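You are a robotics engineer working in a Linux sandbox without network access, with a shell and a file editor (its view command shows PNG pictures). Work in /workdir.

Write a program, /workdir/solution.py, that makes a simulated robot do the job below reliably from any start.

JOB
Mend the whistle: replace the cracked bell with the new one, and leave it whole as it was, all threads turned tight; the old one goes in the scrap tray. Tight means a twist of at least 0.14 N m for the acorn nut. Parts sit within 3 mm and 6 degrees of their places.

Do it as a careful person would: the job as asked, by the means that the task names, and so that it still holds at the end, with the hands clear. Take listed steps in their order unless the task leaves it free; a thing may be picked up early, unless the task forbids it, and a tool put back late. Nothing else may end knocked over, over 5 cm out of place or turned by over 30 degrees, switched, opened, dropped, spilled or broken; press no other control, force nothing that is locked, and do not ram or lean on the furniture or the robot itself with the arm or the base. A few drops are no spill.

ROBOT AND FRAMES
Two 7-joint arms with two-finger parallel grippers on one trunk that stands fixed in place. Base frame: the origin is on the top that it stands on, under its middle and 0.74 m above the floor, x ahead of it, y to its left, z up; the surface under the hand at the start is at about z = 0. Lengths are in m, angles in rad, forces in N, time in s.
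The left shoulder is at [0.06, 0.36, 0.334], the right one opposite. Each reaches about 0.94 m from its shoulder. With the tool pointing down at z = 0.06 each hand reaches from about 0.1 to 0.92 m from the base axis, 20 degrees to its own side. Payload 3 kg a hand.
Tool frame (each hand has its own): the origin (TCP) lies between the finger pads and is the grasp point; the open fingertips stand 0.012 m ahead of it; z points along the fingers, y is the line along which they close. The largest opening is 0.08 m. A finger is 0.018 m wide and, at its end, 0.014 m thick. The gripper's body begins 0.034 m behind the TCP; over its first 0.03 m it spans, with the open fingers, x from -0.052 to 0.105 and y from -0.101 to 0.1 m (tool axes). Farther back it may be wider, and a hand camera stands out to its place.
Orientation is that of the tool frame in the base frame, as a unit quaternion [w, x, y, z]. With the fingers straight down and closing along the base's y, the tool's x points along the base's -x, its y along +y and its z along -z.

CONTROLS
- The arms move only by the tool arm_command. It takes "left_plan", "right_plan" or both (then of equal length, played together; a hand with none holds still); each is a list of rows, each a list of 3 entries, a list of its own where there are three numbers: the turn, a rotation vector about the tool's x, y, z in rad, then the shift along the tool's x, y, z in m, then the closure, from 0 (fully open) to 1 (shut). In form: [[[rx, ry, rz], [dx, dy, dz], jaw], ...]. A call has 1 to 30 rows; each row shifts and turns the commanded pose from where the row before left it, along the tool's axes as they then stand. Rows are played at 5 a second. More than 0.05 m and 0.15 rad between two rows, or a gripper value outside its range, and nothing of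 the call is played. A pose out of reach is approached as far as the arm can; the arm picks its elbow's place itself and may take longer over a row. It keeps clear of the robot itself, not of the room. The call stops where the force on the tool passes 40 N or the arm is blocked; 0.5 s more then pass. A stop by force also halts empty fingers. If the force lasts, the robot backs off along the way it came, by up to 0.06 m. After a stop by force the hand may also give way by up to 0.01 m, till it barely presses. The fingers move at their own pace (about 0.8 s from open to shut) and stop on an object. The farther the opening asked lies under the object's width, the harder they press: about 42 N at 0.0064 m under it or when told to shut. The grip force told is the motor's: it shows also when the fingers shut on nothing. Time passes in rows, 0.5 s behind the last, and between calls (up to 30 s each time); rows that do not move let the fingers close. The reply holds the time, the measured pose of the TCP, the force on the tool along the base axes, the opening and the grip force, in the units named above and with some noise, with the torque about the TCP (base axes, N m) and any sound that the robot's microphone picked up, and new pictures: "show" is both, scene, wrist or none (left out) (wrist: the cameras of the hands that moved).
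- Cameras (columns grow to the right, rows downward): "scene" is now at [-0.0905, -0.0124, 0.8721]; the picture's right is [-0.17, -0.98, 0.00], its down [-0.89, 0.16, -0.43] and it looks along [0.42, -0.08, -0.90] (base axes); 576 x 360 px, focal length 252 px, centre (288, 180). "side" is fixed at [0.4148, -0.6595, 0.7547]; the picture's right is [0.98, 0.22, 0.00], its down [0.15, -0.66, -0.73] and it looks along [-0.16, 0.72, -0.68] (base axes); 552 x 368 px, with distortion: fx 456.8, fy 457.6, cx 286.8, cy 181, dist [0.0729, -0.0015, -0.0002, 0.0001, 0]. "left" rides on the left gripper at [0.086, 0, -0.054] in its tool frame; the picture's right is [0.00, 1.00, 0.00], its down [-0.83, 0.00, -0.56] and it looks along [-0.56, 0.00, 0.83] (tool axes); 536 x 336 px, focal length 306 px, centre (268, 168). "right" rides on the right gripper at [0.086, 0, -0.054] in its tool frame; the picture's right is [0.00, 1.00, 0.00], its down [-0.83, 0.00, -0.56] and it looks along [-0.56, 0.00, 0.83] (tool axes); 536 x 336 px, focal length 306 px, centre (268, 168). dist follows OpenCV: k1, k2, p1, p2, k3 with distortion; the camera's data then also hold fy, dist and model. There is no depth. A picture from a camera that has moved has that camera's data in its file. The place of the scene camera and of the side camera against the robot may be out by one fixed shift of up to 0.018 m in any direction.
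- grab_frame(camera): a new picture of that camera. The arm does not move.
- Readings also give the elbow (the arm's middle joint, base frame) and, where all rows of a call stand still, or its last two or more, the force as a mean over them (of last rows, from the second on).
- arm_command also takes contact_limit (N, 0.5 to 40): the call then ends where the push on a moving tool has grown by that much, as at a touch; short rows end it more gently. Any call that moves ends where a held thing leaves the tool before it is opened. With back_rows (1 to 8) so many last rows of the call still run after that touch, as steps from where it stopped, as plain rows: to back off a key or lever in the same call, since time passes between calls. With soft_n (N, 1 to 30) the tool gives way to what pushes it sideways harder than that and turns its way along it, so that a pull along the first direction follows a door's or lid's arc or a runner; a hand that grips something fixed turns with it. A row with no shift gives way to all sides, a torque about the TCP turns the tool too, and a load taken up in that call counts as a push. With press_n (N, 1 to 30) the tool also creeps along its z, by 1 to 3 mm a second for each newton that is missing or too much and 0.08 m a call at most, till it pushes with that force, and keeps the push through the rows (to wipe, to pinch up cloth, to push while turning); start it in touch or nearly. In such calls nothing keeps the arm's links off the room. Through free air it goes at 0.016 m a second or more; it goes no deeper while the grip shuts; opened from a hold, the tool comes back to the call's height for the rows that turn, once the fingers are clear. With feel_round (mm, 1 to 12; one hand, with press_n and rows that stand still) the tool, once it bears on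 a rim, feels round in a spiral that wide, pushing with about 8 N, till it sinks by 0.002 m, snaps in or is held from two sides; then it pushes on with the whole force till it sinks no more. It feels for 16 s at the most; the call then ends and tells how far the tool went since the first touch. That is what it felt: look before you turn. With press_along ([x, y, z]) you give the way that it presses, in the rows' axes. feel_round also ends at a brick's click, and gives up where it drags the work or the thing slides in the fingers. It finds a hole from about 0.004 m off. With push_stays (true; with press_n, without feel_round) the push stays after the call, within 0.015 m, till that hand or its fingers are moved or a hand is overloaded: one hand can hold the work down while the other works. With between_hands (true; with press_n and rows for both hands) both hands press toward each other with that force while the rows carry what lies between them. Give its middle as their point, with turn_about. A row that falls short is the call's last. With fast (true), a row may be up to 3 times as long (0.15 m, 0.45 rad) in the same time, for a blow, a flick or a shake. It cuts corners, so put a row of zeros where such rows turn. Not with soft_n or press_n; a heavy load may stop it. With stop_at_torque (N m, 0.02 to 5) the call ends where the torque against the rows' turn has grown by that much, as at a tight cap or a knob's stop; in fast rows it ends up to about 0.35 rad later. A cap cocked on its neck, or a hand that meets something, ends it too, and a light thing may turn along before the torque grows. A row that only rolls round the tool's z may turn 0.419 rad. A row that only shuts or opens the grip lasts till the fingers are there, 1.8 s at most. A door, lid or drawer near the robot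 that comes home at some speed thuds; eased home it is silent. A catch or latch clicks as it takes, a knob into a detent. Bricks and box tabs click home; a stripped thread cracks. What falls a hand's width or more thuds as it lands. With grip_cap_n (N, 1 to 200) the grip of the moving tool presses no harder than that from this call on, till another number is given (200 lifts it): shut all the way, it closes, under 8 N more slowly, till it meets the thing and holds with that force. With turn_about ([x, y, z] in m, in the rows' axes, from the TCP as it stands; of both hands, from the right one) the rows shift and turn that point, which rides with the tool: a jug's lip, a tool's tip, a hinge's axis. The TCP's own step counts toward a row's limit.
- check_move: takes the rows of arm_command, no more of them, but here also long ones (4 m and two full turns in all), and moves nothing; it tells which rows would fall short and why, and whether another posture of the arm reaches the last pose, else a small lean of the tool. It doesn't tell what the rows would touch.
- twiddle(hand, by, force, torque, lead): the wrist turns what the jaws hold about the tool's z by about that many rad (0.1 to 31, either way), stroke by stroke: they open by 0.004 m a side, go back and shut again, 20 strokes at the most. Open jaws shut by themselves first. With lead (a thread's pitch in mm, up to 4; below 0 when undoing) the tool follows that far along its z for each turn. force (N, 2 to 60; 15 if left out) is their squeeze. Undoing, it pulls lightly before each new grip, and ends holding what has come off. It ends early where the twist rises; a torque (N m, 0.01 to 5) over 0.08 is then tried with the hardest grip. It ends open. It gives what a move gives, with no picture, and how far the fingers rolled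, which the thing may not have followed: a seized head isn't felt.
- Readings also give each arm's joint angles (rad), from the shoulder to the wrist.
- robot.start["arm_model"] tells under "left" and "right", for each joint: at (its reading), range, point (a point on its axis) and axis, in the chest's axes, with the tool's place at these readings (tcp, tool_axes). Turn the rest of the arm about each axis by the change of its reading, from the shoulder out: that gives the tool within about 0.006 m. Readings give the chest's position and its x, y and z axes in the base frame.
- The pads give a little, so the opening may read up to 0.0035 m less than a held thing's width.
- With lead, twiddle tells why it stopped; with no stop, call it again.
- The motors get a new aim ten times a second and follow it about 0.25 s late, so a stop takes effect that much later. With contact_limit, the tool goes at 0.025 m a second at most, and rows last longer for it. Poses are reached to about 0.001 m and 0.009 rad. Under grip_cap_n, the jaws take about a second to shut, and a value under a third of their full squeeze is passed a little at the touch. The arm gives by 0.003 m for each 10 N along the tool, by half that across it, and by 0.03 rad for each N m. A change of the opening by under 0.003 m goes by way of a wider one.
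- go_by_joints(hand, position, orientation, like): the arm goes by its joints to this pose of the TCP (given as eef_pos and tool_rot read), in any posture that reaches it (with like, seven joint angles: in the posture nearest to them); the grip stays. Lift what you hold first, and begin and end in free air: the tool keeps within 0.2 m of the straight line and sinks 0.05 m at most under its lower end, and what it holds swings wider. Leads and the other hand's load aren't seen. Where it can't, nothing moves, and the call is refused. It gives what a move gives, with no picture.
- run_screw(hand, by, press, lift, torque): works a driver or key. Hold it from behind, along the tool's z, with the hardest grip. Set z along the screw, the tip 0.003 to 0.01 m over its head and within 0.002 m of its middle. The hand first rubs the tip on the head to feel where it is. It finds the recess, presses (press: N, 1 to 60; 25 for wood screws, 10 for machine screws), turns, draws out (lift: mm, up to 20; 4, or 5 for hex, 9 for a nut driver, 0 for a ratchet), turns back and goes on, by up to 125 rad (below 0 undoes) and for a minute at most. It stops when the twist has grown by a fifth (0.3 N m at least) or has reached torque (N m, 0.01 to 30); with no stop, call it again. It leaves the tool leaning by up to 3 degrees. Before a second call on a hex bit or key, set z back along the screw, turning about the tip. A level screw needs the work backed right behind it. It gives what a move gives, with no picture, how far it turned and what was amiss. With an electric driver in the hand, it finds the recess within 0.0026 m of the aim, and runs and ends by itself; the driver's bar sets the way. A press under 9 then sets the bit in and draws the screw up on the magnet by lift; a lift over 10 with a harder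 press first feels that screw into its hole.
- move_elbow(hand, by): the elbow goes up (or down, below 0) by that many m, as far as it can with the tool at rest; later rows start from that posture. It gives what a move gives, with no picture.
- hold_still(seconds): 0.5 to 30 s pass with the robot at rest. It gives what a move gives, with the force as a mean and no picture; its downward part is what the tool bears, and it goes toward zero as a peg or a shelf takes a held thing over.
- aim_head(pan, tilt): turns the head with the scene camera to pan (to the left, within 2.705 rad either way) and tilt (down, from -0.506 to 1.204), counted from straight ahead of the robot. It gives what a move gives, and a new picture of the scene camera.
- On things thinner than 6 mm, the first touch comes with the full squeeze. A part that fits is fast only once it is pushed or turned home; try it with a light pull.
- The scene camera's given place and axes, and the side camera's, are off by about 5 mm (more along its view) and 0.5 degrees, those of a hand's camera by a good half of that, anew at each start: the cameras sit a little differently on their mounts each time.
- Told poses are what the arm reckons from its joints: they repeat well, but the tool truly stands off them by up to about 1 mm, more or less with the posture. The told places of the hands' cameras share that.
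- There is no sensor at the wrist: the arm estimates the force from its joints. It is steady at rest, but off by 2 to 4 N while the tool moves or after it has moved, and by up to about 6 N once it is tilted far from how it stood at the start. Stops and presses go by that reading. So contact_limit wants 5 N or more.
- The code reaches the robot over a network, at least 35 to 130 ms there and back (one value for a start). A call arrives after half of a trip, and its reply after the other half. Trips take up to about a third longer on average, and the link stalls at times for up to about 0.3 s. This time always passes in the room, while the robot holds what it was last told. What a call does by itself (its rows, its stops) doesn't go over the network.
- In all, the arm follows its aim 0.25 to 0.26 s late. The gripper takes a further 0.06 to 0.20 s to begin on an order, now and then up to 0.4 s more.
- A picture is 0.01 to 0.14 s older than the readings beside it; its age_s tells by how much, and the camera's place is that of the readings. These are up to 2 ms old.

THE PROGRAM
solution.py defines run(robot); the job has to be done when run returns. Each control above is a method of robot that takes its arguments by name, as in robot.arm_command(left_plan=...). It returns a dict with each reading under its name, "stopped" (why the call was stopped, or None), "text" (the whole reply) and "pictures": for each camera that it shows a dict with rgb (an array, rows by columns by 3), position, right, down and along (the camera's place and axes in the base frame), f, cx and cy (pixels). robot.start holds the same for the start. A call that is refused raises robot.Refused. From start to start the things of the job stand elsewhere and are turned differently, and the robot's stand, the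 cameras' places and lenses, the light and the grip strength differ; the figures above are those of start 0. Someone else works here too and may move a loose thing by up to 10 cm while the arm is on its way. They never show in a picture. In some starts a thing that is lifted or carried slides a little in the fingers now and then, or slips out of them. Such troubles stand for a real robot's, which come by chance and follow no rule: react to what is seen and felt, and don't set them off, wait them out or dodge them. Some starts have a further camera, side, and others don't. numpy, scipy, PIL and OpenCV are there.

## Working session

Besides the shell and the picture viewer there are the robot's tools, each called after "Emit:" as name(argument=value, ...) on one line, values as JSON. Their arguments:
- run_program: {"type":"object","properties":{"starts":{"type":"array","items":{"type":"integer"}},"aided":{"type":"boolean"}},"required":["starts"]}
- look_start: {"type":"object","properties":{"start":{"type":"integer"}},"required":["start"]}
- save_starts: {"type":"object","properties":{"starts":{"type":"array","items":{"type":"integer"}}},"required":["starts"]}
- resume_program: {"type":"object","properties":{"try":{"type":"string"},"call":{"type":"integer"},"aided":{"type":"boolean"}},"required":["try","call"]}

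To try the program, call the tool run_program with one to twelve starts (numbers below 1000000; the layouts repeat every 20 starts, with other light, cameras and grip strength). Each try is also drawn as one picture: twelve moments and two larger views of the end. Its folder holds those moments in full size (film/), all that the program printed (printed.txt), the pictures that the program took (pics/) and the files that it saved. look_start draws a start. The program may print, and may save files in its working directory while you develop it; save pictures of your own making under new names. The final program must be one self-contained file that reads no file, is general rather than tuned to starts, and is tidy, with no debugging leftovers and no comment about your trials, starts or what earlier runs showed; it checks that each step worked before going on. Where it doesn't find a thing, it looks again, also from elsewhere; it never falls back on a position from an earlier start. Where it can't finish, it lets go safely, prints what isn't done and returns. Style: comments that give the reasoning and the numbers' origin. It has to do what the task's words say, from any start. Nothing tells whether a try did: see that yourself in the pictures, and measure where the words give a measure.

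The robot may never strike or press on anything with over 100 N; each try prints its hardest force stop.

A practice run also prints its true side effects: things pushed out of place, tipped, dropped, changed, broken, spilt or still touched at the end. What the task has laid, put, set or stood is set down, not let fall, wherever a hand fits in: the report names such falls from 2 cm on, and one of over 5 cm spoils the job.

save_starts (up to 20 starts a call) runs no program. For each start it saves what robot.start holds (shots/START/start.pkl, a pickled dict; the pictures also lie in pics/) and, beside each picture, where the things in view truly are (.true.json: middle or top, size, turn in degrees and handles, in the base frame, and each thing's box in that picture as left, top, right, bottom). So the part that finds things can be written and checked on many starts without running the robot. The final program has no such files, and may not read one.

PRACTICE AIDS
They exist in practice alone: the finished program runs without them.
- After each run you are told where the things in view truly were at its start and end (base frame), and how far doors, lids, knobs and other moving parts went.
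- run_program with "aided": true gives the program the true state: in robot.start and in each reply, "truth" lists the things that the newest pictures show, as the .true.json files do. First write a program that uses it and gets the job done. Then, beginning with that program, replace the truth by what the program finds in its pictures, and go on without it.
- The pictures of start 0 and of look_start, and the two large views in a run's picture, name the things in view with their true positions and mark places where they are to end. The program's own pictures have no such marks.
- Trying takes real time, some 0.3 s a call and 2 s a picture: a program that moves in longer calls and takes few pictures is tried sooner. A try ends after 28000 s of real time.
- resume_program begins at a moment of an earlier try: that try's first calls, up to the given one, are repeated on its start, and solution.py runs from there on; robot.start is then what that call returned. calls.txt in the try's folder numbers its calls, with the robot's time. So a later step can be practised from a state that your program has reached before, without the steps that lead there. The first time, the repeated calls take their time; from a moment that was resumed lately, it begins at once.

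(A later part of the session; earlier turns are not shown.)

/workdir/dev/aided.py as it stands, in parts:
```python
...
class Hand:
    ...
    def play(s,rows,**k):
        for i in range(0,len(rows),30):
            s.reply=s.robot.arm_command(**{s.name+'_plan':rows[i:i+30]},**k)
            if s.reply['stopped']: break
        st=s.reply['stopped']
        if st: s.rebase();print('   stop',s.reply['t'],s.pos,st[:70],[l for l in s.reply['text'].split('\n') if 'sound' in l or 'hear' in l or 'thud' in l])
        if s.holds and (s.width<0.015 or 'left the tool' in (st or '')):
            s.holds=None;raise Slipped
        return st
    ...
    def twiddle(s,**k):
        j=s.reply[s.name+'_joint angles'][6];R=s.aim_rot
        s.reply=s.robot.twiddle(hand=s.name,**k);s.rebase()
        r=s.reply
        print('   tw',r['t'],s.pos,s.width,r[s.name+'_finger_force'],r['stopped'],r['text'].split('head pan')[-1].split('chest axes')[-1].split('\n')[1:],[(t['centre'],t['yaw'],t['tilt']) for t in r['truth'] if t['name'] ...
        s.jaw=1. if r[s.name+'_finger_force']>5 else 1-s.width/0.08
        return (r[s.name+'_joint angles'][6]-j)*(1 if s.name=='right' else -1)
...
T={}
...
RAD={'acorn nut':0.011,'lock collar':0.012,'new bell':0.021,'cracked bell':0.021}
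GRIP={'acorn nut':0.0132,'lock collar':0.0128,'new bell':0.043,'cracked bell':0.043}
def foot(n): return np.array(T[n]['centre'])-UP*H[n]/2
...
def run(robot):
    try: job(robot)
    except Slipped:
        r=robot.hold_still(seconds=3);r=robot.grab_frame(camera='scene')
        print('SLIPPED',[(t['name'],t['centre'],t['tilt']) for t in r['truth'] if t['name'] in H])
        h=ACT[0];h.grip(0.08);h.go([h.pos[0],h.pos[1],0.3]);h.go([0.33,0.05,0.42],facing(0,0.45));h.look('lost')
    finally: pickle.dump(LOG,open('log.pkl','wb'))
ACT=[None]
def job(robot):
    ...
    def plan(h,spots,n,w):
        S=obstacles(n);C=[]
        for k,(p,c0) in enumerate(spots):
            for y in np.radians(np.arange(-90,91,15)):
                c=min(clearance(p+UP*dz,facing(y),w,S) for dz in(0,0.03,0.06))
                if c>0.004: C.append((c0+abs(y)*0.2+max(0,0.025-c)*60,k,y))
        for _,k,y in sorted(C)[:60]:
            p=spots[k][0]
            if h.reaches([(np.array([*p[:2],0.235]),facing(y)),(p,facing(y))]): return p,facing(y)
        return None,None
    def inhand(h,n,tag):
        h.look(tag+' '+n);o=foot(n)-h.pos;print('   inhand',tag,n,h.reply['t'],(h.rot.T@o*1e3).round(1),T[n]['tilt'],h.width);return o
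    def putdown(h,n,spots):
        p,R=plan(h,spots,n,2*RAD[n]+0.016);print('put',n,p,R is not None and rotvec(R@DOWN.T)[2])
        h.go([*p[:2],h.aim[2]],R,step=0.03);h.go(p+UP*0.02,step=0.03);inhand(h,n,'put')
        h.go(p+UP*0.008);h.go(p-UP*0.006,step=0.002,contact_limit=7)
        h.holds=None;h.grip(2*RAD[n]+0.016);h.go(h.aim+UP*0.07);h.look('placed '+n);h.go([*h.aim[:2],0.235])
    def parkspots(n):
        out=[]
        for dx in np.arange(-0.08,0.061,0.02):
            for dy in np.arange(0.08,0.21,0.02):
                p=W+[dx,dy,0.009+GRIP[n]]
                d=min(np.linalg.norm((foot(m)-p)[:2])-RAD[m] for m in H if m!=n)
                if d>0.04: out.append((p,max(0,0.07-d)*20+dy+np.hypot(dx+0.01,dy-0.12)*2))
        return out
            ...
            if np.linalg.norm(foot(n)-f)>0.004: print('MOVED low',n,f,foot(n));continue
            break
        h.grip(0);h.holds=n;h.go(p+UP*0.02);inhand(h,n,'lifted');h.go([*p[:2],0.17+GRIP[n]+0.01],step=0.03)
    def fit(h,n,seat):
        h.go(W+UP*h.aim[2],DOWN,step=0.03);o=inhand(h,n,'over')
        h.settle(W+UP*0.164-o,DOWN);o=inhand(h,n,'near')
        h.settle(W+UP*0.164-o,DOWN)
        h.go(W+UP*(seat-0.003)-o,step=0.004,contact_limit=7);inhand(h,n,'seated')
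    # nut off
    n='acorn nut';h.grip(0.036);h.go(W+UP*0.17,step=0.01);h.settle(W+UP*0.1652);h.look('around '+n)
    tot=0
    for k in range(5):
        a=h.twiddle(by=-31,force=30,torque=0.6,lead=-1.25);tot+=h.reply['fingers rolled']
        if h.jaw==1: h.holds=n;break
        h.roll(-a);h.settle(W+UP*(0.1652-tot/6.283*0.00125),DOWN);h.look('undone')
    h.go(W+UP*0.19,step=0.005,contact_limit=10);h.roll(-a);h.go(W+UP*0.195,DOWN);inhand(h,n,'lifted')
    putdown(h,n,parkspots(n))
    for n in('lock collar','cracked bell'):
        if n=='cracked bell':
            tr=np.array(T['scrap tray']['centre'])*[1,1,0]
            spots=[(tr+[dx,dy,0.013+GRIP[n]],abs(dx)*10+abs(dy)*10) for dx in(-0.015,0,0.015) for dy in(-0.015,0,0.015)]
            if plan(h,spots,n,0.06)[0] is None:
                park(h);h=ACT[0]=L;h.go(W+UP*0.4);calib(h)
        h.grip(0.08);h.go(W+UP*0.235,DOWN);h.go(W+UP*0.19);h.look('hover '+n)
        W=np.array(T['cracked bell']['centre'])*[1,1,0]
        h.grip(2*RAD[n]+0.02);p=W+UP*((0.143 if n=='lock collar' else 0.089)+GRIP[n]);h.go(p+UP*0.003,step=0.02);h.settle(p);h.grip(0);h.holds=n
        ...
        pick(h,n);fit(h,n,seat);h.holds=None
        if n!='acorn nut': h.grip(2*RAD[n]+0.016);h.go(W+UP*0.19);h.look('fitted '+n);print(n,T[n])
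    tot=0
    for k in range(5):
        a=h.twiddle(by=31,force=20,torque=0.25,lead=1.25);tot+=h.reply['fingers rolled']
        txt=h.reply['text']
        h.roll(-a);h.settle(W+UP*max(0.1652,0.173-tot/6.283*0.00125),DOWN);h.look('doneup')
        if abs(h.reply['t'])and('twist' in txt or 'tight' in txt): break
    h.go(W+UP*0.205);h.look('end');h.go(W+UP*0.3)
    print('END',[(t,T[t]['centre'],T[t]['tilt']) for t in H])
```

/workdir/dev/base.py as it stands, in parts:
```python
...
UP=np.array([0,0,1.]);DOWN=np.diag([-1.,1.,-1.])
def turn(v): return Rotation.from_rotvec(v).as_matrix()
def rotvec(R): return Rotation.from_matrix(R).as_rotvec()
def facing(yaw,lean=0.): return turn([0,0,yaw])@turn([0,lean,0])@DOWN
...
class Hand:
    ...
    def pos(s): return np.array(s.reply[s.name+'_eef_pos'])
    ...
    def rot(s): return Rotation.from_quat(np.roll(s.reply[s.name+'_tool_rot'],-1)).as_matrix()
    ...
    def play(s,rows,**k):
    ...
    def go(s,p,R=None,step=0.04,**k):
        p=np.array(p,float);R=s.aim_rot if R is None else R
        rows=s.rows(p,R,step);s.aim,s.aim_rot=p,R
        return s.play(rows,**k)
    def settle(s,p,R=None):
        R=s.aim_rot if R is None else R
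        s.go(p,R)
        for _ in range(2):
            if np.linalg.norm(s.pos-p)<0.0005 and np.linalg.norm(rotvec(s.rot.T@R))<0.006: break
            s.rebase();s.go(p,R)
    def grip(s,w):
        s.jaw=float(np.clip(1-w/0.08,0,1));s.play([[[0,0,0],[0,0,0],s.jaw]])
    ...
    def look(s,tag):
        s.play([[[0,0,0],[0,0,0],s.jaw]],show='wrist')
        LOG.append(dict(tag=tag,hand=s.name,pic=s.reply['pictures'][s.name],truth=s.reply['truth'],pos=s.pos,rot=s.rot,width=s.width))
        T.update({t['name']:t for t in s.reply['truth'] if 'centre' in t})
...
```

Emit:
run_program(starts=[0], aided=true)

```text
start 0: the program ran to its end; ended at 93 s after 77 calls; force stops 0; side effects: none; picture: runs/011_start0/film.png
truly, at the start (base frame, m): new bell middle [0.321, 0.167, 0.036], turned 61.0 degrees; lock collar middle [0.36, 0.02, 0.147], turned -90.0 degrees; acorn nut middle [0.36, 0.02, 0.167], turned -90.0 degrees; cracked bell middle [0.36, 0.02, 0.116], turned -90.0 degrees; scrap tray top [0.35, -0.13, 0.013], turned 90.0 degrees; leaflet middle [0.584, -0.082, 0.133], turned -88.0 degrees; whistle body middle [0.36, 0.019, 0.085], turned -90.0 degrees; whistle board middle [0.35, 0.02, 0.005], turned -90.0 degrees
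truly, at the end (base frame, m): new bell middle [0.321, 0.167, 0.036], turned 61.0 degrees; lock collar middle [0.361, 0.02, 0.147], turned -94.0 degrees; acorn nut middle [0.361, 0.02, 0.167], turned -98.0 degrees; cracked bell middle [0.361, 0.02, 0.116], turned -93.0 degrees; scrap tray top [0.35, -0.13, 0.013], turned 90.0 degrees; whistle body middle [0.361, 0.02, 0.085], turned -91.0 degrees; whistle board middle [0.35, 0.02, 0.005], turned -90.0 degrees; scrap tray middle [0.35, -0.13, 0.023], turned -90.0 degrees; leaflet middle [0.584, -0.082, 0.133], turned -88.0 degrees
0 0.167 body -90.0 [0.36, 0.019, 0.085] 0.0211
press [0.3593 0.0202 0.1653] yaw 0.0 [-1.74, -1.29, 6.7] 0.01 nut -95.0 0.167 body -90.0 [0.36, 0.019, 0.085] 0.0211
press [0.3594 0.0203 0.1653] yaw 0.0 [-2.71, -2.38, 9.26] 0.01 nut -95.0 0.167 body -90.0 [0.36, 0.019, 0.084] 0.0211
press [0.3594 0.0204 0.1653] yaw 0.0 [-3.51, -3.82, 11.86] -0.07 nut -95.0 0.167 body -90.0 [0.36, 0.019, 0.085] 0.0209
do [0.3594 0.0204 0.1653] yaw -0.5 [-3.56, -3.91, 12.05] 0.11 nut -95.0 0.167 body -90.0 [0.36, 0.02, 0.085] 0.0209
do [0.3595 0.0206 0.1652] yaw -1.3 [-2.43, -3.36, 11.64] -0.01 nut -95.0 0.167 body -90.0 [0.36, 0.02, 0.085] 0.0209
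do [0.3596 0.0207 0.1651] yaw -2.2 [-2.37, -4.32, 12.29] -0.07 nut -96.0 0.167 body -90.0 [0.36, 0.02, 0.084] 0.0211
do [0.3597 0.0207 0.165 ] yaw -3.0 [-2.71, -4.44, 11.57] -0.04 nut -96.0 0.167 body -90.0 [0.36, 0.02, 0.085] 0.0211
do [0.3597 0.0208 0.165 ] yaw -3.8 [-2.59, -1.51, 11.26] -0.04 nut -96.0 0.167 body -91.0 [0.36, 0.02, 0.084] 0.0211
do [0.3597 0.0205 0.1652] yaw -4.8 [-1.97, -0.91, 11.53] -0.06 nut -97.0 0.167 body -91.0 [0.36, 0.02, 0.084] 0.0211
do [0.3598 0.0206 0.1651] yaw -5.6 [-2.33, -0.63, 11.9] -0.01 nut -97.0 0.167 body -91.0 [0.36, 0.02, 0.084] 0.0211
do [0.3599 0.0206 0.165 ] yaw -6.5 [-2.04, -0.94, 12.15] 0.01 nut -97.0 0.167 body -91.0 [0.36, 0.02, 0.084] 0.0211
do [0.3599 0.0207 0.1649] yaw -7.3 [-2.01, -0.69, 11.65] 0.0 nut -97.0 0.167 body -91.0 [0.36, 0.02, 0.084] 0.0211
do [0.36   0.0206 0.1649] yaw -8.3 [-1.21, 0.12, 9.28] 0.02 nut -98.0 0.167 body -91.0 [0.36, 0.02, 0.084] 0.0211
regrip [0.3597 0.0206 0.1654] yaw 0.0 [0.46, -1.18, -0.65] -0.1 nut -98.0 0.167 body -91.0 [0.36, 0.02, 0.085] 0.0211
lift [0.3598 0.0205 0.1653] yaw 0.0 [1.07, -0.3, -1.59] -0.11 nut -98.0 0.167 body -91.0 [0.36, 0.02, 0.085] 0.0211
lift [0.3598 0.0205 0.1653] yaw 0.1 [1.57, 0.85, -7.16] -0.08 nut -98.0 0.167 body -91.0 [0.36, 0.02, 0.085] 0.0211
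lift [0.3598 0.0203 0.1654] yaw 0.0 [1.1, 0.19, -10.1] -0.08 nut -98.0 0.167 body -91.0 [0.36, 0.02, 0.085] 0.0211
lift [0.3595 0.0201 0.1665] yaw 0.0 [0.27, -0.22, -11.73] -0.07 nut -98.0 0.168 body -91.0 [0.36, 0.02, 0.085] 0.0211
lift [0.3595 0.02   0.1673] yaw 0.0 [0.25, -0.47, -11.86] -0.09 nut -98.0 0.169 body -91.0 [0.36, 0.019, 0.086] 0.0211
lift [0.3594 0.0201 0.1684] yaw 0.0 [0.09, -0.08, -14.54] -0.13 nut -98.0 0.17 body -91.0 [0.36, 0.02, 0.087] 0.0211
lift [0.3595 0.0209 0.1692] yaw 0.0 [0.07, -0.02, -14.67] -0.1 nut -98.0 0.171 body -91.0 [0.36, 0.02, 0.089] 0.0211
```

```bash
cd /workdir; D=$(ls -d runs/* | tail -1); echo $D; head -42 $D/printed.txt | sed 's/\[0.36[0-9 ]* 0.0[0-9]* */[/; s/body \(\S*\) .*/body \1/' | cut -c1-200
```

```text
runs/011_start0
grip [0.166 ] yaw 0.0 [0.77, -0.31, 0.82] -0.11 nut -90.0 0.167 body -90.0
undo [0.166 ] yaw 0.9 [0.73, 0.27, 1.1] -0.28 nut -89.0 0.167 body -90.0
undo [0.166 ] yaw 1.5 [0.72, 0.47, 1.15] -0.23 nut -89.0 0.167 body -90.0
undo [0.166 ] yaw 2.4 [0.57, 0.33, 1.08] -0.21 nut -88.0 0.167 body -90.0
undo [0.166 ] yaw 3.4 [0.2, 0.69, 0.06] -0.21 nut -87.0 0.167 body -90.0
undo [0.166 ] yaw 4.0 [-0.03, 0.67, 0.1] -0.23 nut -86.0 0.167 body -90.0
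undo [0.166 ] yaw 4.9 [0.2, 0.3, -0.07] -0.18 nut -85.0 0.167 body -90.0
undo [0.166 ] yaw 5.8 [0.68, 0.19, 0.22] -0.07 nut -84.0 0.167 body -90.0
undo [0.166 ] yaw 6.9 [0.43, 0.98, -0.49] -0.11 nut -83.0 0.167 body -90.0
undo+ [0.166 ] yaw 12.6 [0.63, 2.19, -0.35] -0.05 nut -77.0 0.167 body -90.0
undo+ [0.166 ] yaw 18.2 [0.0, 1.03, -0.1] -0.05 nut -72.0 0.167 body -90.0
undo+ [0.1661] yaw 23.9 [0.47, 1.23, -0.57] -0.07 nut -66.0 0.167 body -90.0
do+ [0.166 ] yaw 18.5 [0.12, 0.49, 0.0] -0.05 nut -72.0 0.167 body -90.0
do+ [0.166 ] yaw 12.7 [0.77, 1.3, -0.79] -0.08 nut -77.0 0.167 body -90.0
do+ [0.166 ] yaw 6.8 [-0.04, 1.72, -0.42] -0.07 nut -83.0 0.167 body -90.0
do [0.166 ] yaw 6.2 [-0.15, 1.33, -0.25] -0.02 nut -84.0 0.167 body -90.0
do [0.166 ] yaw 5.3 [-0.17, 1.05, -0.35] -0.07 nut -85.0 0.167 body -90.0
do [0.166 ] yaw 4.4 [-0.55, 1.0, -0.34] -0.02 nut -86.0 0.167 body -90.0
do [0.166 ] yaw 3.7 [-0.28, 0.6, 0.02] 0.03 nut -86.0 0.167 body -90.0
do [0.166 ] yaw 2.7 [-0.57, 0.84, -0.32] -0.04 nut -87.0 0.167 body -90.0
do [0.166 ] yaw 1.9 [0.01, 0.54, -0.13] 0.03 nut -88.0 0.167 body -90.0
do [0.166 ] yaw 1.0 [0.4, 0.68, 0.23] 0.04 nut -89.0 0.167 body -90.0
do [0.166 ] yaw 0.1 [0.46, 0.58, 0.25] 0.03 nut -90.0 0.167 body -90.0
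do [0.166 ] yaw -0.8 [0.72, 0.93, 0.9] 0.04 nut -91.0 0.167 body -90.0
do [0.166 ] yaw -1.7 [0.55, 1.43, 0.67] 0.1 nut -92.0 0.167 body -90.0
do [0.166 ] yaw -2.6 [0.47, 1.82, 0.3] 0.06 nut -93.0 0.167 body -90.0
do [0.166 ] yaw -3.1 [0.16, 1.98, -0.12] 0.05 nut -93.0 0.167 body -90.0
do [0.166 ] yaw -4.0 [0.24, 2.27, -0.2] 0.07 nut -94.0 0.167 body -90.0
do [0.166 ] yaw -4.9 [0.01, 1.77, -0.35] 0.07 nut -94.0 0.167 body -90.0
regrip [0.3592 0.0201 0.1654] yaw -0.1 [0.16, 0.32, -0.93] -0.07 nut -95.0 0.167 body -90.0
press [0.3593 0.0201 0.1654] yaw -0.1 [-0.4, 0.16, 1.67] -0.06 nut -95.0 0.167 body -90.0
press [0.3593 0.0202 0.1654] yaw -0.1 [-1.26, -0.58, 4.28] -0.05 nut -95.0 0.167 body -90.0
press [0.3593 0.0202 0.1653] yaw 0.0 [-1.74, -1.29, 6.7] 0.01 nut -95.0 0.167 body -90.0
press [0.3594 0.0203 0.1653] yaw 0.0 [-2.71, -2.38, 9.26] 0.01 nut -95.0 0.167 body -90.0
press [0.3594 0.0204 0.1653] yaw 0.0 [-3.51, -3.82, 11.86] -0.07 nut -95.0 0.167 body -90.0
do [0.3594 0.0204 0.1653] yaw -0.5 [-3.56, -3.91, 12.05] 0.11 nut -95.0 0.167 body -90.0
do [0.3595 0.0206 0.1652] yaw -1.3 [-2.43, -3.36, 11.64] -0.01 nut -95.0 0.167 body -90.0
do [0.3596 0.0207 0.1651] yaw -2.2 [-2.37, -4.32, 12.29] -0.07 nut -96.0 0.167 body -90.0
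do [0.3597 0.0207 0.165 ] yaw -3.0 [-2.71, -4.44, 11.57] -0.04 nut -96.0 0.167 body -90.0
do [0.3597 0.0208 0.165 ] yaw -3.8 [-2.59, -1.51, 11.26] -0.04 nut -96.0 0.167 body -91.0
do [0.3597 0.0205 0.1652] yaw -4.8 [-1.97, -0.91, 11.53] -0.06 nut -97.0 0.167 body -91.0
do [0.3598 0.0206 0.1651] yaw -5.6 [-2.33, -0.63, 11.9] -0.01 nut -97.0 0.167 body -91.0
```

```bash
cd /workdir/dev; cat base.py > ../solution.py; cat >> ../solution.py <<'E'
def run(robot):
    L,h=Hand(robot,'left'),Hand(robot,'right')
    L.go([0.40,0.55,0.40],DOWN)
    W=np.array([t['centre'] for t in robot.start['truth'] if t['name']=='cracked bell'][0])*[1,1,0]
    h.go(W+UP*0.33);h.look('a');h.grip(0.036);h.go(W+UP*0.17);h.settle(W+UP*0.1655)
    def st(tag):
        r=h.reply;t={x['name']:x for x in r['truth']}
        print(tag,r['t'],((h.pos-W)*1e3).round(1),'yaw %.1f'%np.degrees(rotvec(h.rot@DOWN.T)[2]),r.get('right_mean force',r['right_force']),r['right_moment'][2],'nut',t['acorn nut']['yaw'],t['acorn nut']['centre'][2],t['acorn nut']['tilt'],'body',t['whistle body']['yaw'],((t['whistle body']['centre']-W)*1e3).round(0)[:2],h.width,r['right_joint angles'][6])
    def screw(a,step=0.3,lead=0.00125,**k):
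        n=int(np.ceil(abs(a)/step));dz=lead*a/2/np.pi
        h.aim=h.aim-UP*dz;h.aim_rot=h.aim_rot@turn([0,0,a]);return h.play([[[0,0,a/n],[0,0,dz/n],h.jaw]]*n,**k)
    print([l for l in h.reply['text'].split('\n') if 'allow' in l])
    S=3.0;Y0=-1.5
    screw(-Y0,lead=0);tot=0
    for k in range(16):
        h.settle(W+UP*(0.1655+tot*0.00125/6.283),facing(Y0));h.grip(0)
        if k==0: screw(-0.2,0.05);screw(-S+0.2)
        else: screw(-S)
        tot+=S;st('undo')
        if k>=9:
            z=h.pos[2];h.go(h.aim+UP*0.0025,step=0.00125);st('  pull')
            if h.pos[2]-z>0.0015: break
            h.go(h.aim-UP*0.0025)
        h.grip(0.034);screw(S,0.4,0)
    h.go(h.aim+UP*0.01,step=0.003,contact_limit=8);st('off')
    h.settle(W+UP*0.177,facing(Y0+S));h.go(W+UP*0.168,step=0.0015,contact_limit=6);st('touch')
    z0=h.pos[2];tot=0
    for k in range(16):
        if k: h.settle(W+UP*max(0.1655,z0-tot*0.00125/6.283),facing(Y0+S));h.grip(0)
        if k<2: h.go(h.aim-UP*0.001)
        r=screw(S,stop_at_torque=0.15);tot+=S;st('do')
        if r: break
        if k<2:
            z=h.pos[2];h.go(h.aim+UP*0.0035,step=0.00125);st('  pull');h.go(h.aim-UP*0.0035)
        h.grip(0.034);screw(-S,0.4,0)
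    for k in range(2):
        h.grip(0.034);h.settle(W+UP*0.1657,DOWN);h.grip(0);h.go(h.aim-UP*0.003);st('press')
        screw(0.4,0.025,0,stop_at_torque=0.25);st('final')
    h.grip(0.034);h.settle(W+UP*0.1657,DOWN);h.grip(0);st('check')
    for k in range(8): screw(-0.035,lead=0);st('back')
    h.grip(0.034)
E
```

```text
(no output)
```

Emit:
run_program(starts=[0], aided=true)

```text
start 0: the program ran to its end; ended at 300 s after 213 calls; force stops 0; side effects: none; picture: runs/012_start0/film.png
truly, at the start (base frame, m): new bell middle [0.321, 0.167, 0.036], turned 61.0 degrees; lock collar middle [0.36, 0.02, 0.147], turned -90.0 degrees; acorn nut middle [0.36, 0.02, 0.167], turned -90.0 degrees; cracked bell middle [0.36, 0.02, 0.116], turned -90.0 degrees; scrap tray top [0.35, -0.13, 0.013], turned 90.0 degrees; leaflet middle [0.584, -0.082, 0.133], turned -88.0 degrees; whistle body middle [0.36, 0.019, 0.085], turned -90.0 degrees; whistle board middle [0.35, 0.02, 0.005], turned -90.0 degrees
truly, at the end (base frame, m): new bell middle [0.321, 0.167, 0.036], turned 61.0 degrees; lock collar middle [0.359, 0.02, 0.147], turned -87.0 degrees; acorn nut middle [0.359, 0.02, 0.167], turned 29.0 degrees; cracked bell middle [0.359, 0.02, 0.116], turned -88.0 degrees; scrap tray top [0.35, -0.13, 0.013], turned 90.0 degrees; whistle body middle [0.359, 0.019, 0.085], turned -89.0 degrees; whistle board middle [0.35, 0.02, 0.005], turned -90.0 degrees; scrap tray middle [0.35, -0.13, 0.023], turned -90.0 degrees; leaflet middle [0.584, -0.082, 0.133], turned -88.0 degrees
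07 1.925
do 202.3 [  0.2   0.1 169.9] yaw -86.1 [-1.7, -2.8, 3.5] -0.1 nut 33.0 0.171 0 body -90.0 [ 0. -1.] 0.0207 1.906
do 213.0 [ -0.1   0.5 168.5] yaw -86.5 [1.1, 2.8, -1.2] -0.02 nut -139.0 0.17 0 body -90.0 [ 0. -1.] 0.0211 1.93
do 222.1 [  0.   -0.1 168.9] yaw -86.1 [0.3, -3.3, -0.8] -0.07 nut 49.0 0.17 0 body -90.0 [ 0. -1.] 0.0211 1.906
do 230.7 [  0.   -0.1 168.3] yaw -86.2 [-1.2, -1.5, -1.7] -0.05 nut -123.0 0.169 0 body -90.0 [ 0. -1.] 0.0211 1.913
do 238.7 [ -0.1   0.2 166.9] yaw -86.4 [-1.6, -1.7, 0.9] -0.12 nut 65.0 0.168 0 body -90.0 [ 0. -1.] 0.0207 1.922
do 247.5 [ -0.2   0.5 166.4] yaw -86.3 [0.1, -0.9, -0.8] 0.01 nut -108.0 0.168 0 body -90.0 [ 0. -1.] 0.0207 1.909
do 255.7 [  0.1   0.5 165.8] yaw -86.1 [-1.3, -0.8, 2.1] -0.18 nut 81.0 0.167 0 body -90.0 [ 0. -1.] 0.0207 1.915
   stop 263.9 [0.3601 0.0203 0.1664] stopped in row 5 (right hand): the torque grew by the amount asked; th []
do 263.9 [  0.1   0.3 166.4] yaw 31.7 [2.0, 1.1, 0.7] -0.04 nut 40.0 0.167 0 body -90.0 [ 0. -1.] 0.0211 0.171
press 269.7 [  0.6   0.2 165.4] yaw -0.2 [-2.4, -0.7, 10.2] -0.09 nut 40.0 0.167 0 body -90.0 [ 0. -1.] 0.0209 0.67
final 275.5 [  0.8   0.1 164.4] yaw -22.7 [-1.9, -2.4, 5.8] -0.02 nut 29.0 0.167 0 body -90.0 [0. 0.] 0.0211 1.005
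press 282.2 [  0.5   0.6 166.1] yaw 0.1 [-2.7, -2.7, 7.6] -0.07 nut 29.0 0.167 0 body -90.0 [0. 0.] 0.0207 0.681
final 287.6 [  0.6   0.1 165. ] yaw -22.4 [1.6, -2.5, 5.3] 0.04 nut 25.0 0.167 0 body -90.0 [0. 0.] 0.0211 1.018
check 291.7 [  0.2   0.3 165.3] yaw 0.1 [0.91, 2.19, -0.18] -0.15 nut 25.0 0.167 0 body -90.0 [0. 0.] 0.0207 0.682
back 292.5 [ -0.1   0.1 165.4] yaw 1.7 [0.9, 3.9, -0.6] -0.27 nut 26.0 0.167 0 body -90.0 [0. 0.] 0.0207 0.661
back 293.5 [  0.    0.2 165.3] yaw 3.6 [1.1, 2.1, -0.4] -0.31 nut 26.0 0.167 0 body -90.0 [0. 0.] 0.0207 0.632
back 294.3 [  0.1   0.3 165.3] yaw 5.6 [0.4, 1.0, -1.0] -0.14 nut 26.0 0.167 0 body -90.0 [0. 0.] 0.0207 0.6
back 295.3 [  0.1   0.3 165.3] yaw 7.7 [-0.1, 0.3, -0.9] -0.11 nut 27.0 0.167 0 body -90.0 [0. 0.] 0.0206 0.565
back 296.1 [  0.2   0.4 165.3] yaw 9.6 [-0.3, -0.4, -0.4] -0.2 nut 27.0 0.167 0 body -90.0 [0. 0.] 0.0206 0.534
back 296.9 [ -0.2   0.2 165.3] yaw 11.8 [0.8, -0.1, -1.1] -0.18 nut 28.0 0.167 0 body -89.0 [-1.  0.] 0.0207 0.503
back 297.7 [ -0.2   0.2 165.3] yaw 13.7 [1.0, 1.2, -0.8] -0.16 nut 28.0 0.167 0 body -89.0 [-1. -1.] 0.0207 0.473
back 298.5 [ -0.2   0.2 165.3] yaw 15.4 [0.9, 1.8, -1.2] -0.15 nut 28.0 0.167 0 body -89.0 [-1. -1.] 0.0207 0.443
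```

```bash
cd /workdir; D=$(ls -d runs/* | tail -1); echo $D; head -36 $D/printed.txt | cut -c1-200
```

```text
runs/012_start0
["right joints allow a turn about the tool's z of: [1.047, -5.236]"]
undo 22.4 [  0.2   0.1 166.8] yaw 86.2 [-1.8, 1.5, 0.4] -0.04 nut 82.0 0.168 0 body -90.0 [ 0. -1.] 0.0209 -0.726
undo 32.9 [  0.2  -0.1 166.4] yaw 85.9 [2.0, 1.5, -4.3] 0.07 nut -106.0 0.168 0 body -90.0 [ 0. -1.] 0.0207 -0.724
undo 42.2 [  0.2  -0.4 167.7] yaw 86.1 [-2.3, -4.2, 0.1] -0.05 nut 66.0 0.169 0 body -90.0 [ 0. -1.] 0.0206 -0.724
undo 52.3 [  0.1  -0.1 168. ] yaw 86.3 [-0.4, -1.8, -0.8] -0.01 nut -122.0 0.169 0 body -90.0 [ 0. -1.] 0.0206 -0.735
undo 61.4 [  0.2  -0.4 168.3] yaw 86.1 [0.6, -3.0, 0.8] -0.09 nut 50.0 0.17 0 body -90.0 [ 0. -1.] 0.0209 -0.738
undo 68.9 [  0.    0.  168.7] yaw 86.2 [-0.5, -2.3, 0.4] -0.09 nut -137.0 0.171 0 body -90.0 [ 0. -1.] 0.0211 -0.738
undo 79.1 [  0.1   0.3 169.5] yaw 86.0 [1.3, 2.3, -4.2] -0.08 nut 34.0 0.171 0 body -90.0 [ 0. -1.] 0.0211 -0.723
undo 89.3 [ -0.2   0.4 170.6] yaw 86.5 [1.7, 2.3, -0.9] -0.02 nut -154.0 0.172 0 body -90.0 [ 0. -1.] 0.0207 -0.73
undo 98.5 [ -0.4   0.5 170.8] yaw 86.8 [0.4, 4.0, -2.1] -0.07 nut 18.0 0.172 0 body -90.0 [ 0. -1.] 0.0207 -0.737
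undo 107.9 [ -0.2  -0.4 171.2] yaw 86.0 [-2.5, -1.6, -0.8] -0.11 nut -170.0 0.173 0 body -90.0 [ 0. -1.] 0.0207 -0.716
  pull 109.1 [ -0.2   0.  171.3] yaw 86.0 [-0.9, -0.9, -8.1] -0.09 nut -170.0 0.173 0 body -90.0 [0. 0.] 0.0207 -0.714
undo 120.2 [  0.    0.  171.3] yaw 86.0 [-0.6, -0.1, -2.2] -0.02 nut 2.0 0.174 0 body -90.0 [ 0. -1.] 0.0211 -0.716
  pull 121.4 [ -0.9  -0.2 171.6] yaw 86.0 [-0.8, 1.3, -10.2] -0.04 nut 3.0 0.174 0 body -89.0 [-1. -1.] 0.0211 -0.71
undo 131.5 [ -0.5   0.6 173. ] yaw 86.5 [-0.9, 3.4, -1.6] -0.03 nut 175.0 0.174 0 body -89.0 [-1. -1.] 0.0211 -0.724
  pull 132.7 [ -0.1  -0.6 173.3] yaw 86.1 [1.3, 2.8, -10.2] -0.14 nut 174.0 0.174 0 body -89.0 [ 0. -1.] 0.0211 -0.717
undo 142.0 [ -0.6   0.5 174.3] yaw 86.2 [0.2, 4.6, -0.8] -0.1 nut -14.0 0.176 0 body -90.0 [ 0. -1.] 0.0209 -0.719
  pull 143.2 [  0.2   0.  176.4] yaw 85.9 [-0.9, 0.9, -1.0] -0.09 nut -14.0 0.178 1 body -89.0 [ 0. -1.] 0.0209 -0.707
off 144.6 [ -0.3  -0.5 186.4] yaw 85.9 [-0.1, 1.0, -1.4] -0.09 nut -14.0 0.188 1 body -89.0 [ 0. -1.] 0.0209 -0.665
   stop 148.5 [0.3598 0.0198 0.1732] stopped in row 5 (right hand): the force on the tool changed by as muc []
touch 148.5 [ -0.2  -0.2 173.2] yaw 86.1 [-0.5, 0.9, -0.6] 0.01 nut -14.0 0.174 0 body -89.0 [ 0. -1.] 0.0209 -0.723
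do 151.9 [ -0.1  -0.5 172.7] yaw -86.2 [-1.5, -2.3, 6.3] -0.03 nut 173.0 0.174 0 body -89.0 [ 0. -1.] 0.0209 1.927
  pull 153.3 [ -0.3  -0.6 172.8] yaw -86.0 [2.7, 0.8, -8.6] -0.12 nut 173.0 0.174 0 body -89.0 [ 0. -1.] 0.0209 1.904
do 165.4 [ -0.3   0.  171.7] yaw -86.0 [-0.9, 1.4, 1.4] -0.1 nut 1.0 0.173 0 body -89.0 [ 0. -1.] 0.0211 1.916
  pull 166.6 [ -0.4   0.  171.8] yaw -85.8 [1.2, 2.6, -4.6] -0.1 nut 1.0 0.173 0 body -89.0 [ 0. -1.] 0.0211 1.915
do 176.1 [ -0.1   0.1 171.2] yaw -85.9 [-0.2, 0.6, 0.0] -0.14 nut -170.0 0.172 0 body -89.0 [ 0. -1.] 0.0209 1.93
do 185.2 [ -0.1  -0.1 171.3] yaw -86.0 [-1.5, -0.6, 2.0] -0.02 nut 18.0 0.172 0 body -89.0 [ 0. -1.] 0.0207 1.915
do 194.3 [  0.   -0.2 170.4] yaw -86.2 [-1.1, -4.6, 0.5] -0.03 nut -154.0 0.171 0 body -90.0 [ 0. -1.] 0.0207 1.925
do 202.3 [  0.2   0.1 169.9] yaw -86.1 [-1.7, -2.8, 3.5] -0.1 nut 33.0 0.171 0 body -90.0 [ 0. -1.] 0.0207 1.906
do 213.0 [ -0.1   0.5 168.5] yaw -86.5 [1.1, 2.8, -1.2] -0.02 nut -139.0 0.17 0 body -90.0 [ 0. -1.] 0.0211 1.93
do 222.1 [  0.   -0.1 168.9] yaw -86.1 [0.3, -3.3, -0.8] -0.07 nut 49.0 0.17 0 body -90.0 [ 0. -1.] 0.0211 1.906
do 230.7 [  0.   -0.1 168.3] yaw -86.2 [-1.2, -1.5, -1.7] -0.05 nut -123.0 0.169 0 body -90.0 [ 0. -1.] 0.0211 1.913
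do 238.7 [ -0.1   0.2 166.9] yaw -86.4 [-1.6, -1.7, 0.9] -0.12 nut 65.0 0.168 0 body -90.0 [ 0. -1.] 0.0207 1.922
do 247.5 [ -0.2   0.5 166.4] yaw -86.3 [0.1, -0.9, -0.8] 0.01 nut -108.0 0.168 0 body -90.0 [ 0. -1.] 0.0207 1.909
do 255.7 [  0.1   0.5 165.8] yaw -86.1 [-1.3, -0.8, 2.1] -0.18 nut 81.0 0.167 0 body -90.0 [ 0. -1.] 0.0207 1.915
   stop 263.9 [0.3601 0.0203 0.1664] stopped in row 5 (right hand): the torque grew by the amount asked; th []
```

```bash
cd /workdir/dev; python3 - <<'E'
s=open('aided.py').read()
a=s.index("    # nut off");b=s.index("    putdown(h,n,parkspots(n))\n")
s=s[:a]+'''    def screw(a,step=0.3,lead=0.00125):
        n=int(np.ceil(abs(a)/step));dz=lead*a/2/np.pi
        h.aim=h.aim-UP*dz;h.aim_rot=h.aim_rot@turn([0,0,a]);return [[[0,0,a/n],[0,0,dz/n],h.jaw]]*n
    def jaw(w):
        h.jaw=float(np.clip(1-w/0.08,0,1));return [[[0,0,0],[0,0,0],h.jaw]]
    def st(tag):
        r=h.reply;t={x['name']:x for x in r['truth']}
        print(tag,r['t'],((h.pos-W)*1e3).round(1),r['right_force'],r['right_finger_force'],'nut',t['acorn nut']['yaw'],t['acorn nut']['centre'][2],t['acorn nut']['tilt'],'body',t['whistle body']['yaw'],((t['whistle body']['centre']-W)*1e3).round(0)[:2],h.width)
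    def pull():
        z=h.pos[2];h.go(h.aim+UP*0.003,step=0.0015);free=h.pos[2]-z>0.0015
        if not free: h.go(h.aim-UP*0.003)
        return free
    n='acorn nut';h.grip(0.036);h.go(W+UP*0.17,step=0.01);h.settle(W+UP*0.1655);h.look('around '+n)
    W=np.array(T['cracked bell']['centre'])*[1,1,0]
    S=3.0;tot=0;h.play(screw(1.5,0.4,0))
    for k in range(18):
        h.settle(W+UP*(0.1655+tot*0.00125/6.283),facing(-1.5))
        h.play(jaw(0)+(screw(-0.2,0.05)+screw(0.2-S) if k==0 else screw(-S)));tot+=S
        if k==0: st('undo')
        if k>=10 and pull(): break
        h.play(jaw(0.034)+screw(S,0.4,0))
    st('off %d'%k);h.holds=n
    h.go(W+UP*0.19,step=0.005,contact_limit=8);h.go(W+UP*0.195,DOWN);inhand(h,n,'lifted')
'''+s[b:]
a=s.index("    tot=0\n    for k in range(5):\n        a=h.twiddle(by=31");b=s.index("    h.go(W+UP*0.205);h.look('end')")
s=s[:a]+'''    z0=h.pos[2];tot=0
    for k in range(18):
        if k: h.settle(W+UP*max(0.165,z0-tot*0.00125/6.283),facing(1.5));h.grip(0)
        if k<2: h.go(h.aim-UP*0.001)
        r=h.play(screw(S if k else 1.5),stop_at_torque=0.15);tot+=S if k else 1.5
        if r: break
        if k==1: print('free?',pull())
        h.play(jaw(0.034)+screw(-S,0.4,0))
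    st('seat %d'%k)
    for k in range(2):
        h.grip(0.034);h.settle(W+UP*0.1657,DOWN);h.grip(0);h.go(h.aim-UP*0.003)
        h.play(screw(0.4,0.025,0),stop_at_torque=0.25);st('final')
    h.grip(0.034);h.settle(W+UP*0.1657,DOWN);h.grip(0);h.go(h.aim-UP*0.002)
    h.play(screw(0.5,0.1,0),stop_at_torque=0.18);st('check %.2f'%rotvec(h.rot@DOWN.T)[2]);h.grip(0.036)
'''+s[b:]
s=s.replace('''        for dx in np.arange(-0.08,0.061,0.02):
            for dy in np.arange(0.08,0.21,0.02):
                p=W+[dx,dy,0.009+GRIP[n]]
                d=min(np.linalg.norm((foot(m)-p)[:2])-RAD[m] for m in H if m!=n)
                if d>0.04: out.append((p,max(0,0.07-d)*20+dy+np.hypot(dx+0.01,dy-0.12)*2))''',
'''        B=np.array(T['scrap tray']['centre'])*[1,1,0]+[0,0.15,0]
        for dx in np.arange(-0.195,0.076,0.015):
            for dy in np.arange(-0.09,0.3,0.015):
                out_=max(abs(dx)-0.1,abs(dy)-0.24)
                if abs(out_)<0.024 or (dy<-0.05 and abs(dx)<0.09): continue
                p=B+[dx,dy,(0.009 if out_<0 else 0)+GRIP[n]]
                d=min(np.linalg.norm((foot(m)-p)[:2])-RAD[m] for m in H if m!=n)
                if d>0.035 and np.linalg.norm((p-W)[:2])>0.085: out.append((p,max(0,0.06-d)*20+np.linalg.norm((p-W)[:2])*2+(out_>0)*1))
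        out=sorted(out,key=lambda o:o[1])[:80]''')
s=s.replace("for y in np.radians(np.arange(-90,91,15)):","for y in np.radians(np.arange(-90,91,22.5)):")
s=s.replace("for dz in(0,0.03,0.06))","for dz in(0,))")
s=s.replace('''        print('SLIPPED',[(t['name'],t['centre'],t['tilt']) for t in r['truth'] if t['name'] in H])
        h=ACT[0];h.grip(0.08);h.go([h.pos[0],h.pos[1],0.3]);h.go([0.33,0.05,0.42],facing(0,0.45));h.look('lost')''',
'''        h=ACT[0];print('SLIPPED',h.reply['text'].split('chest axes')[-1],h.pos,[(t['name'],t['centre'],t['tilt']) for t in r['truth'] if t['name'] in H])
        h.grip(0.08);h.go([h.pos[0],h.pos[1],0.3]);h.go([0.33,0.05,0.42],facing(0,0.45));h.look('lost')
        n=LAST[0];c=np.array(T[n]['centre']);h.go([c[0],c[1],0.3],DOWN);h.go([c[0],c[1],0.2]);h.look('lostnear '+n);h.go([c[0],c[1],0.2],facing(1));h.look('lostnear '+n);print(T[n])''')
s=s.replace("s.holds=None;raise Slipped","LAST[0]=s.holds;s.holds=None;raise Slipped").replace("LOG=[]","LOG=[];LAST=[0]")
open('aided.py','w').write(s)
E
cp aided.py ../solution.py
```

```text
(no output)
```

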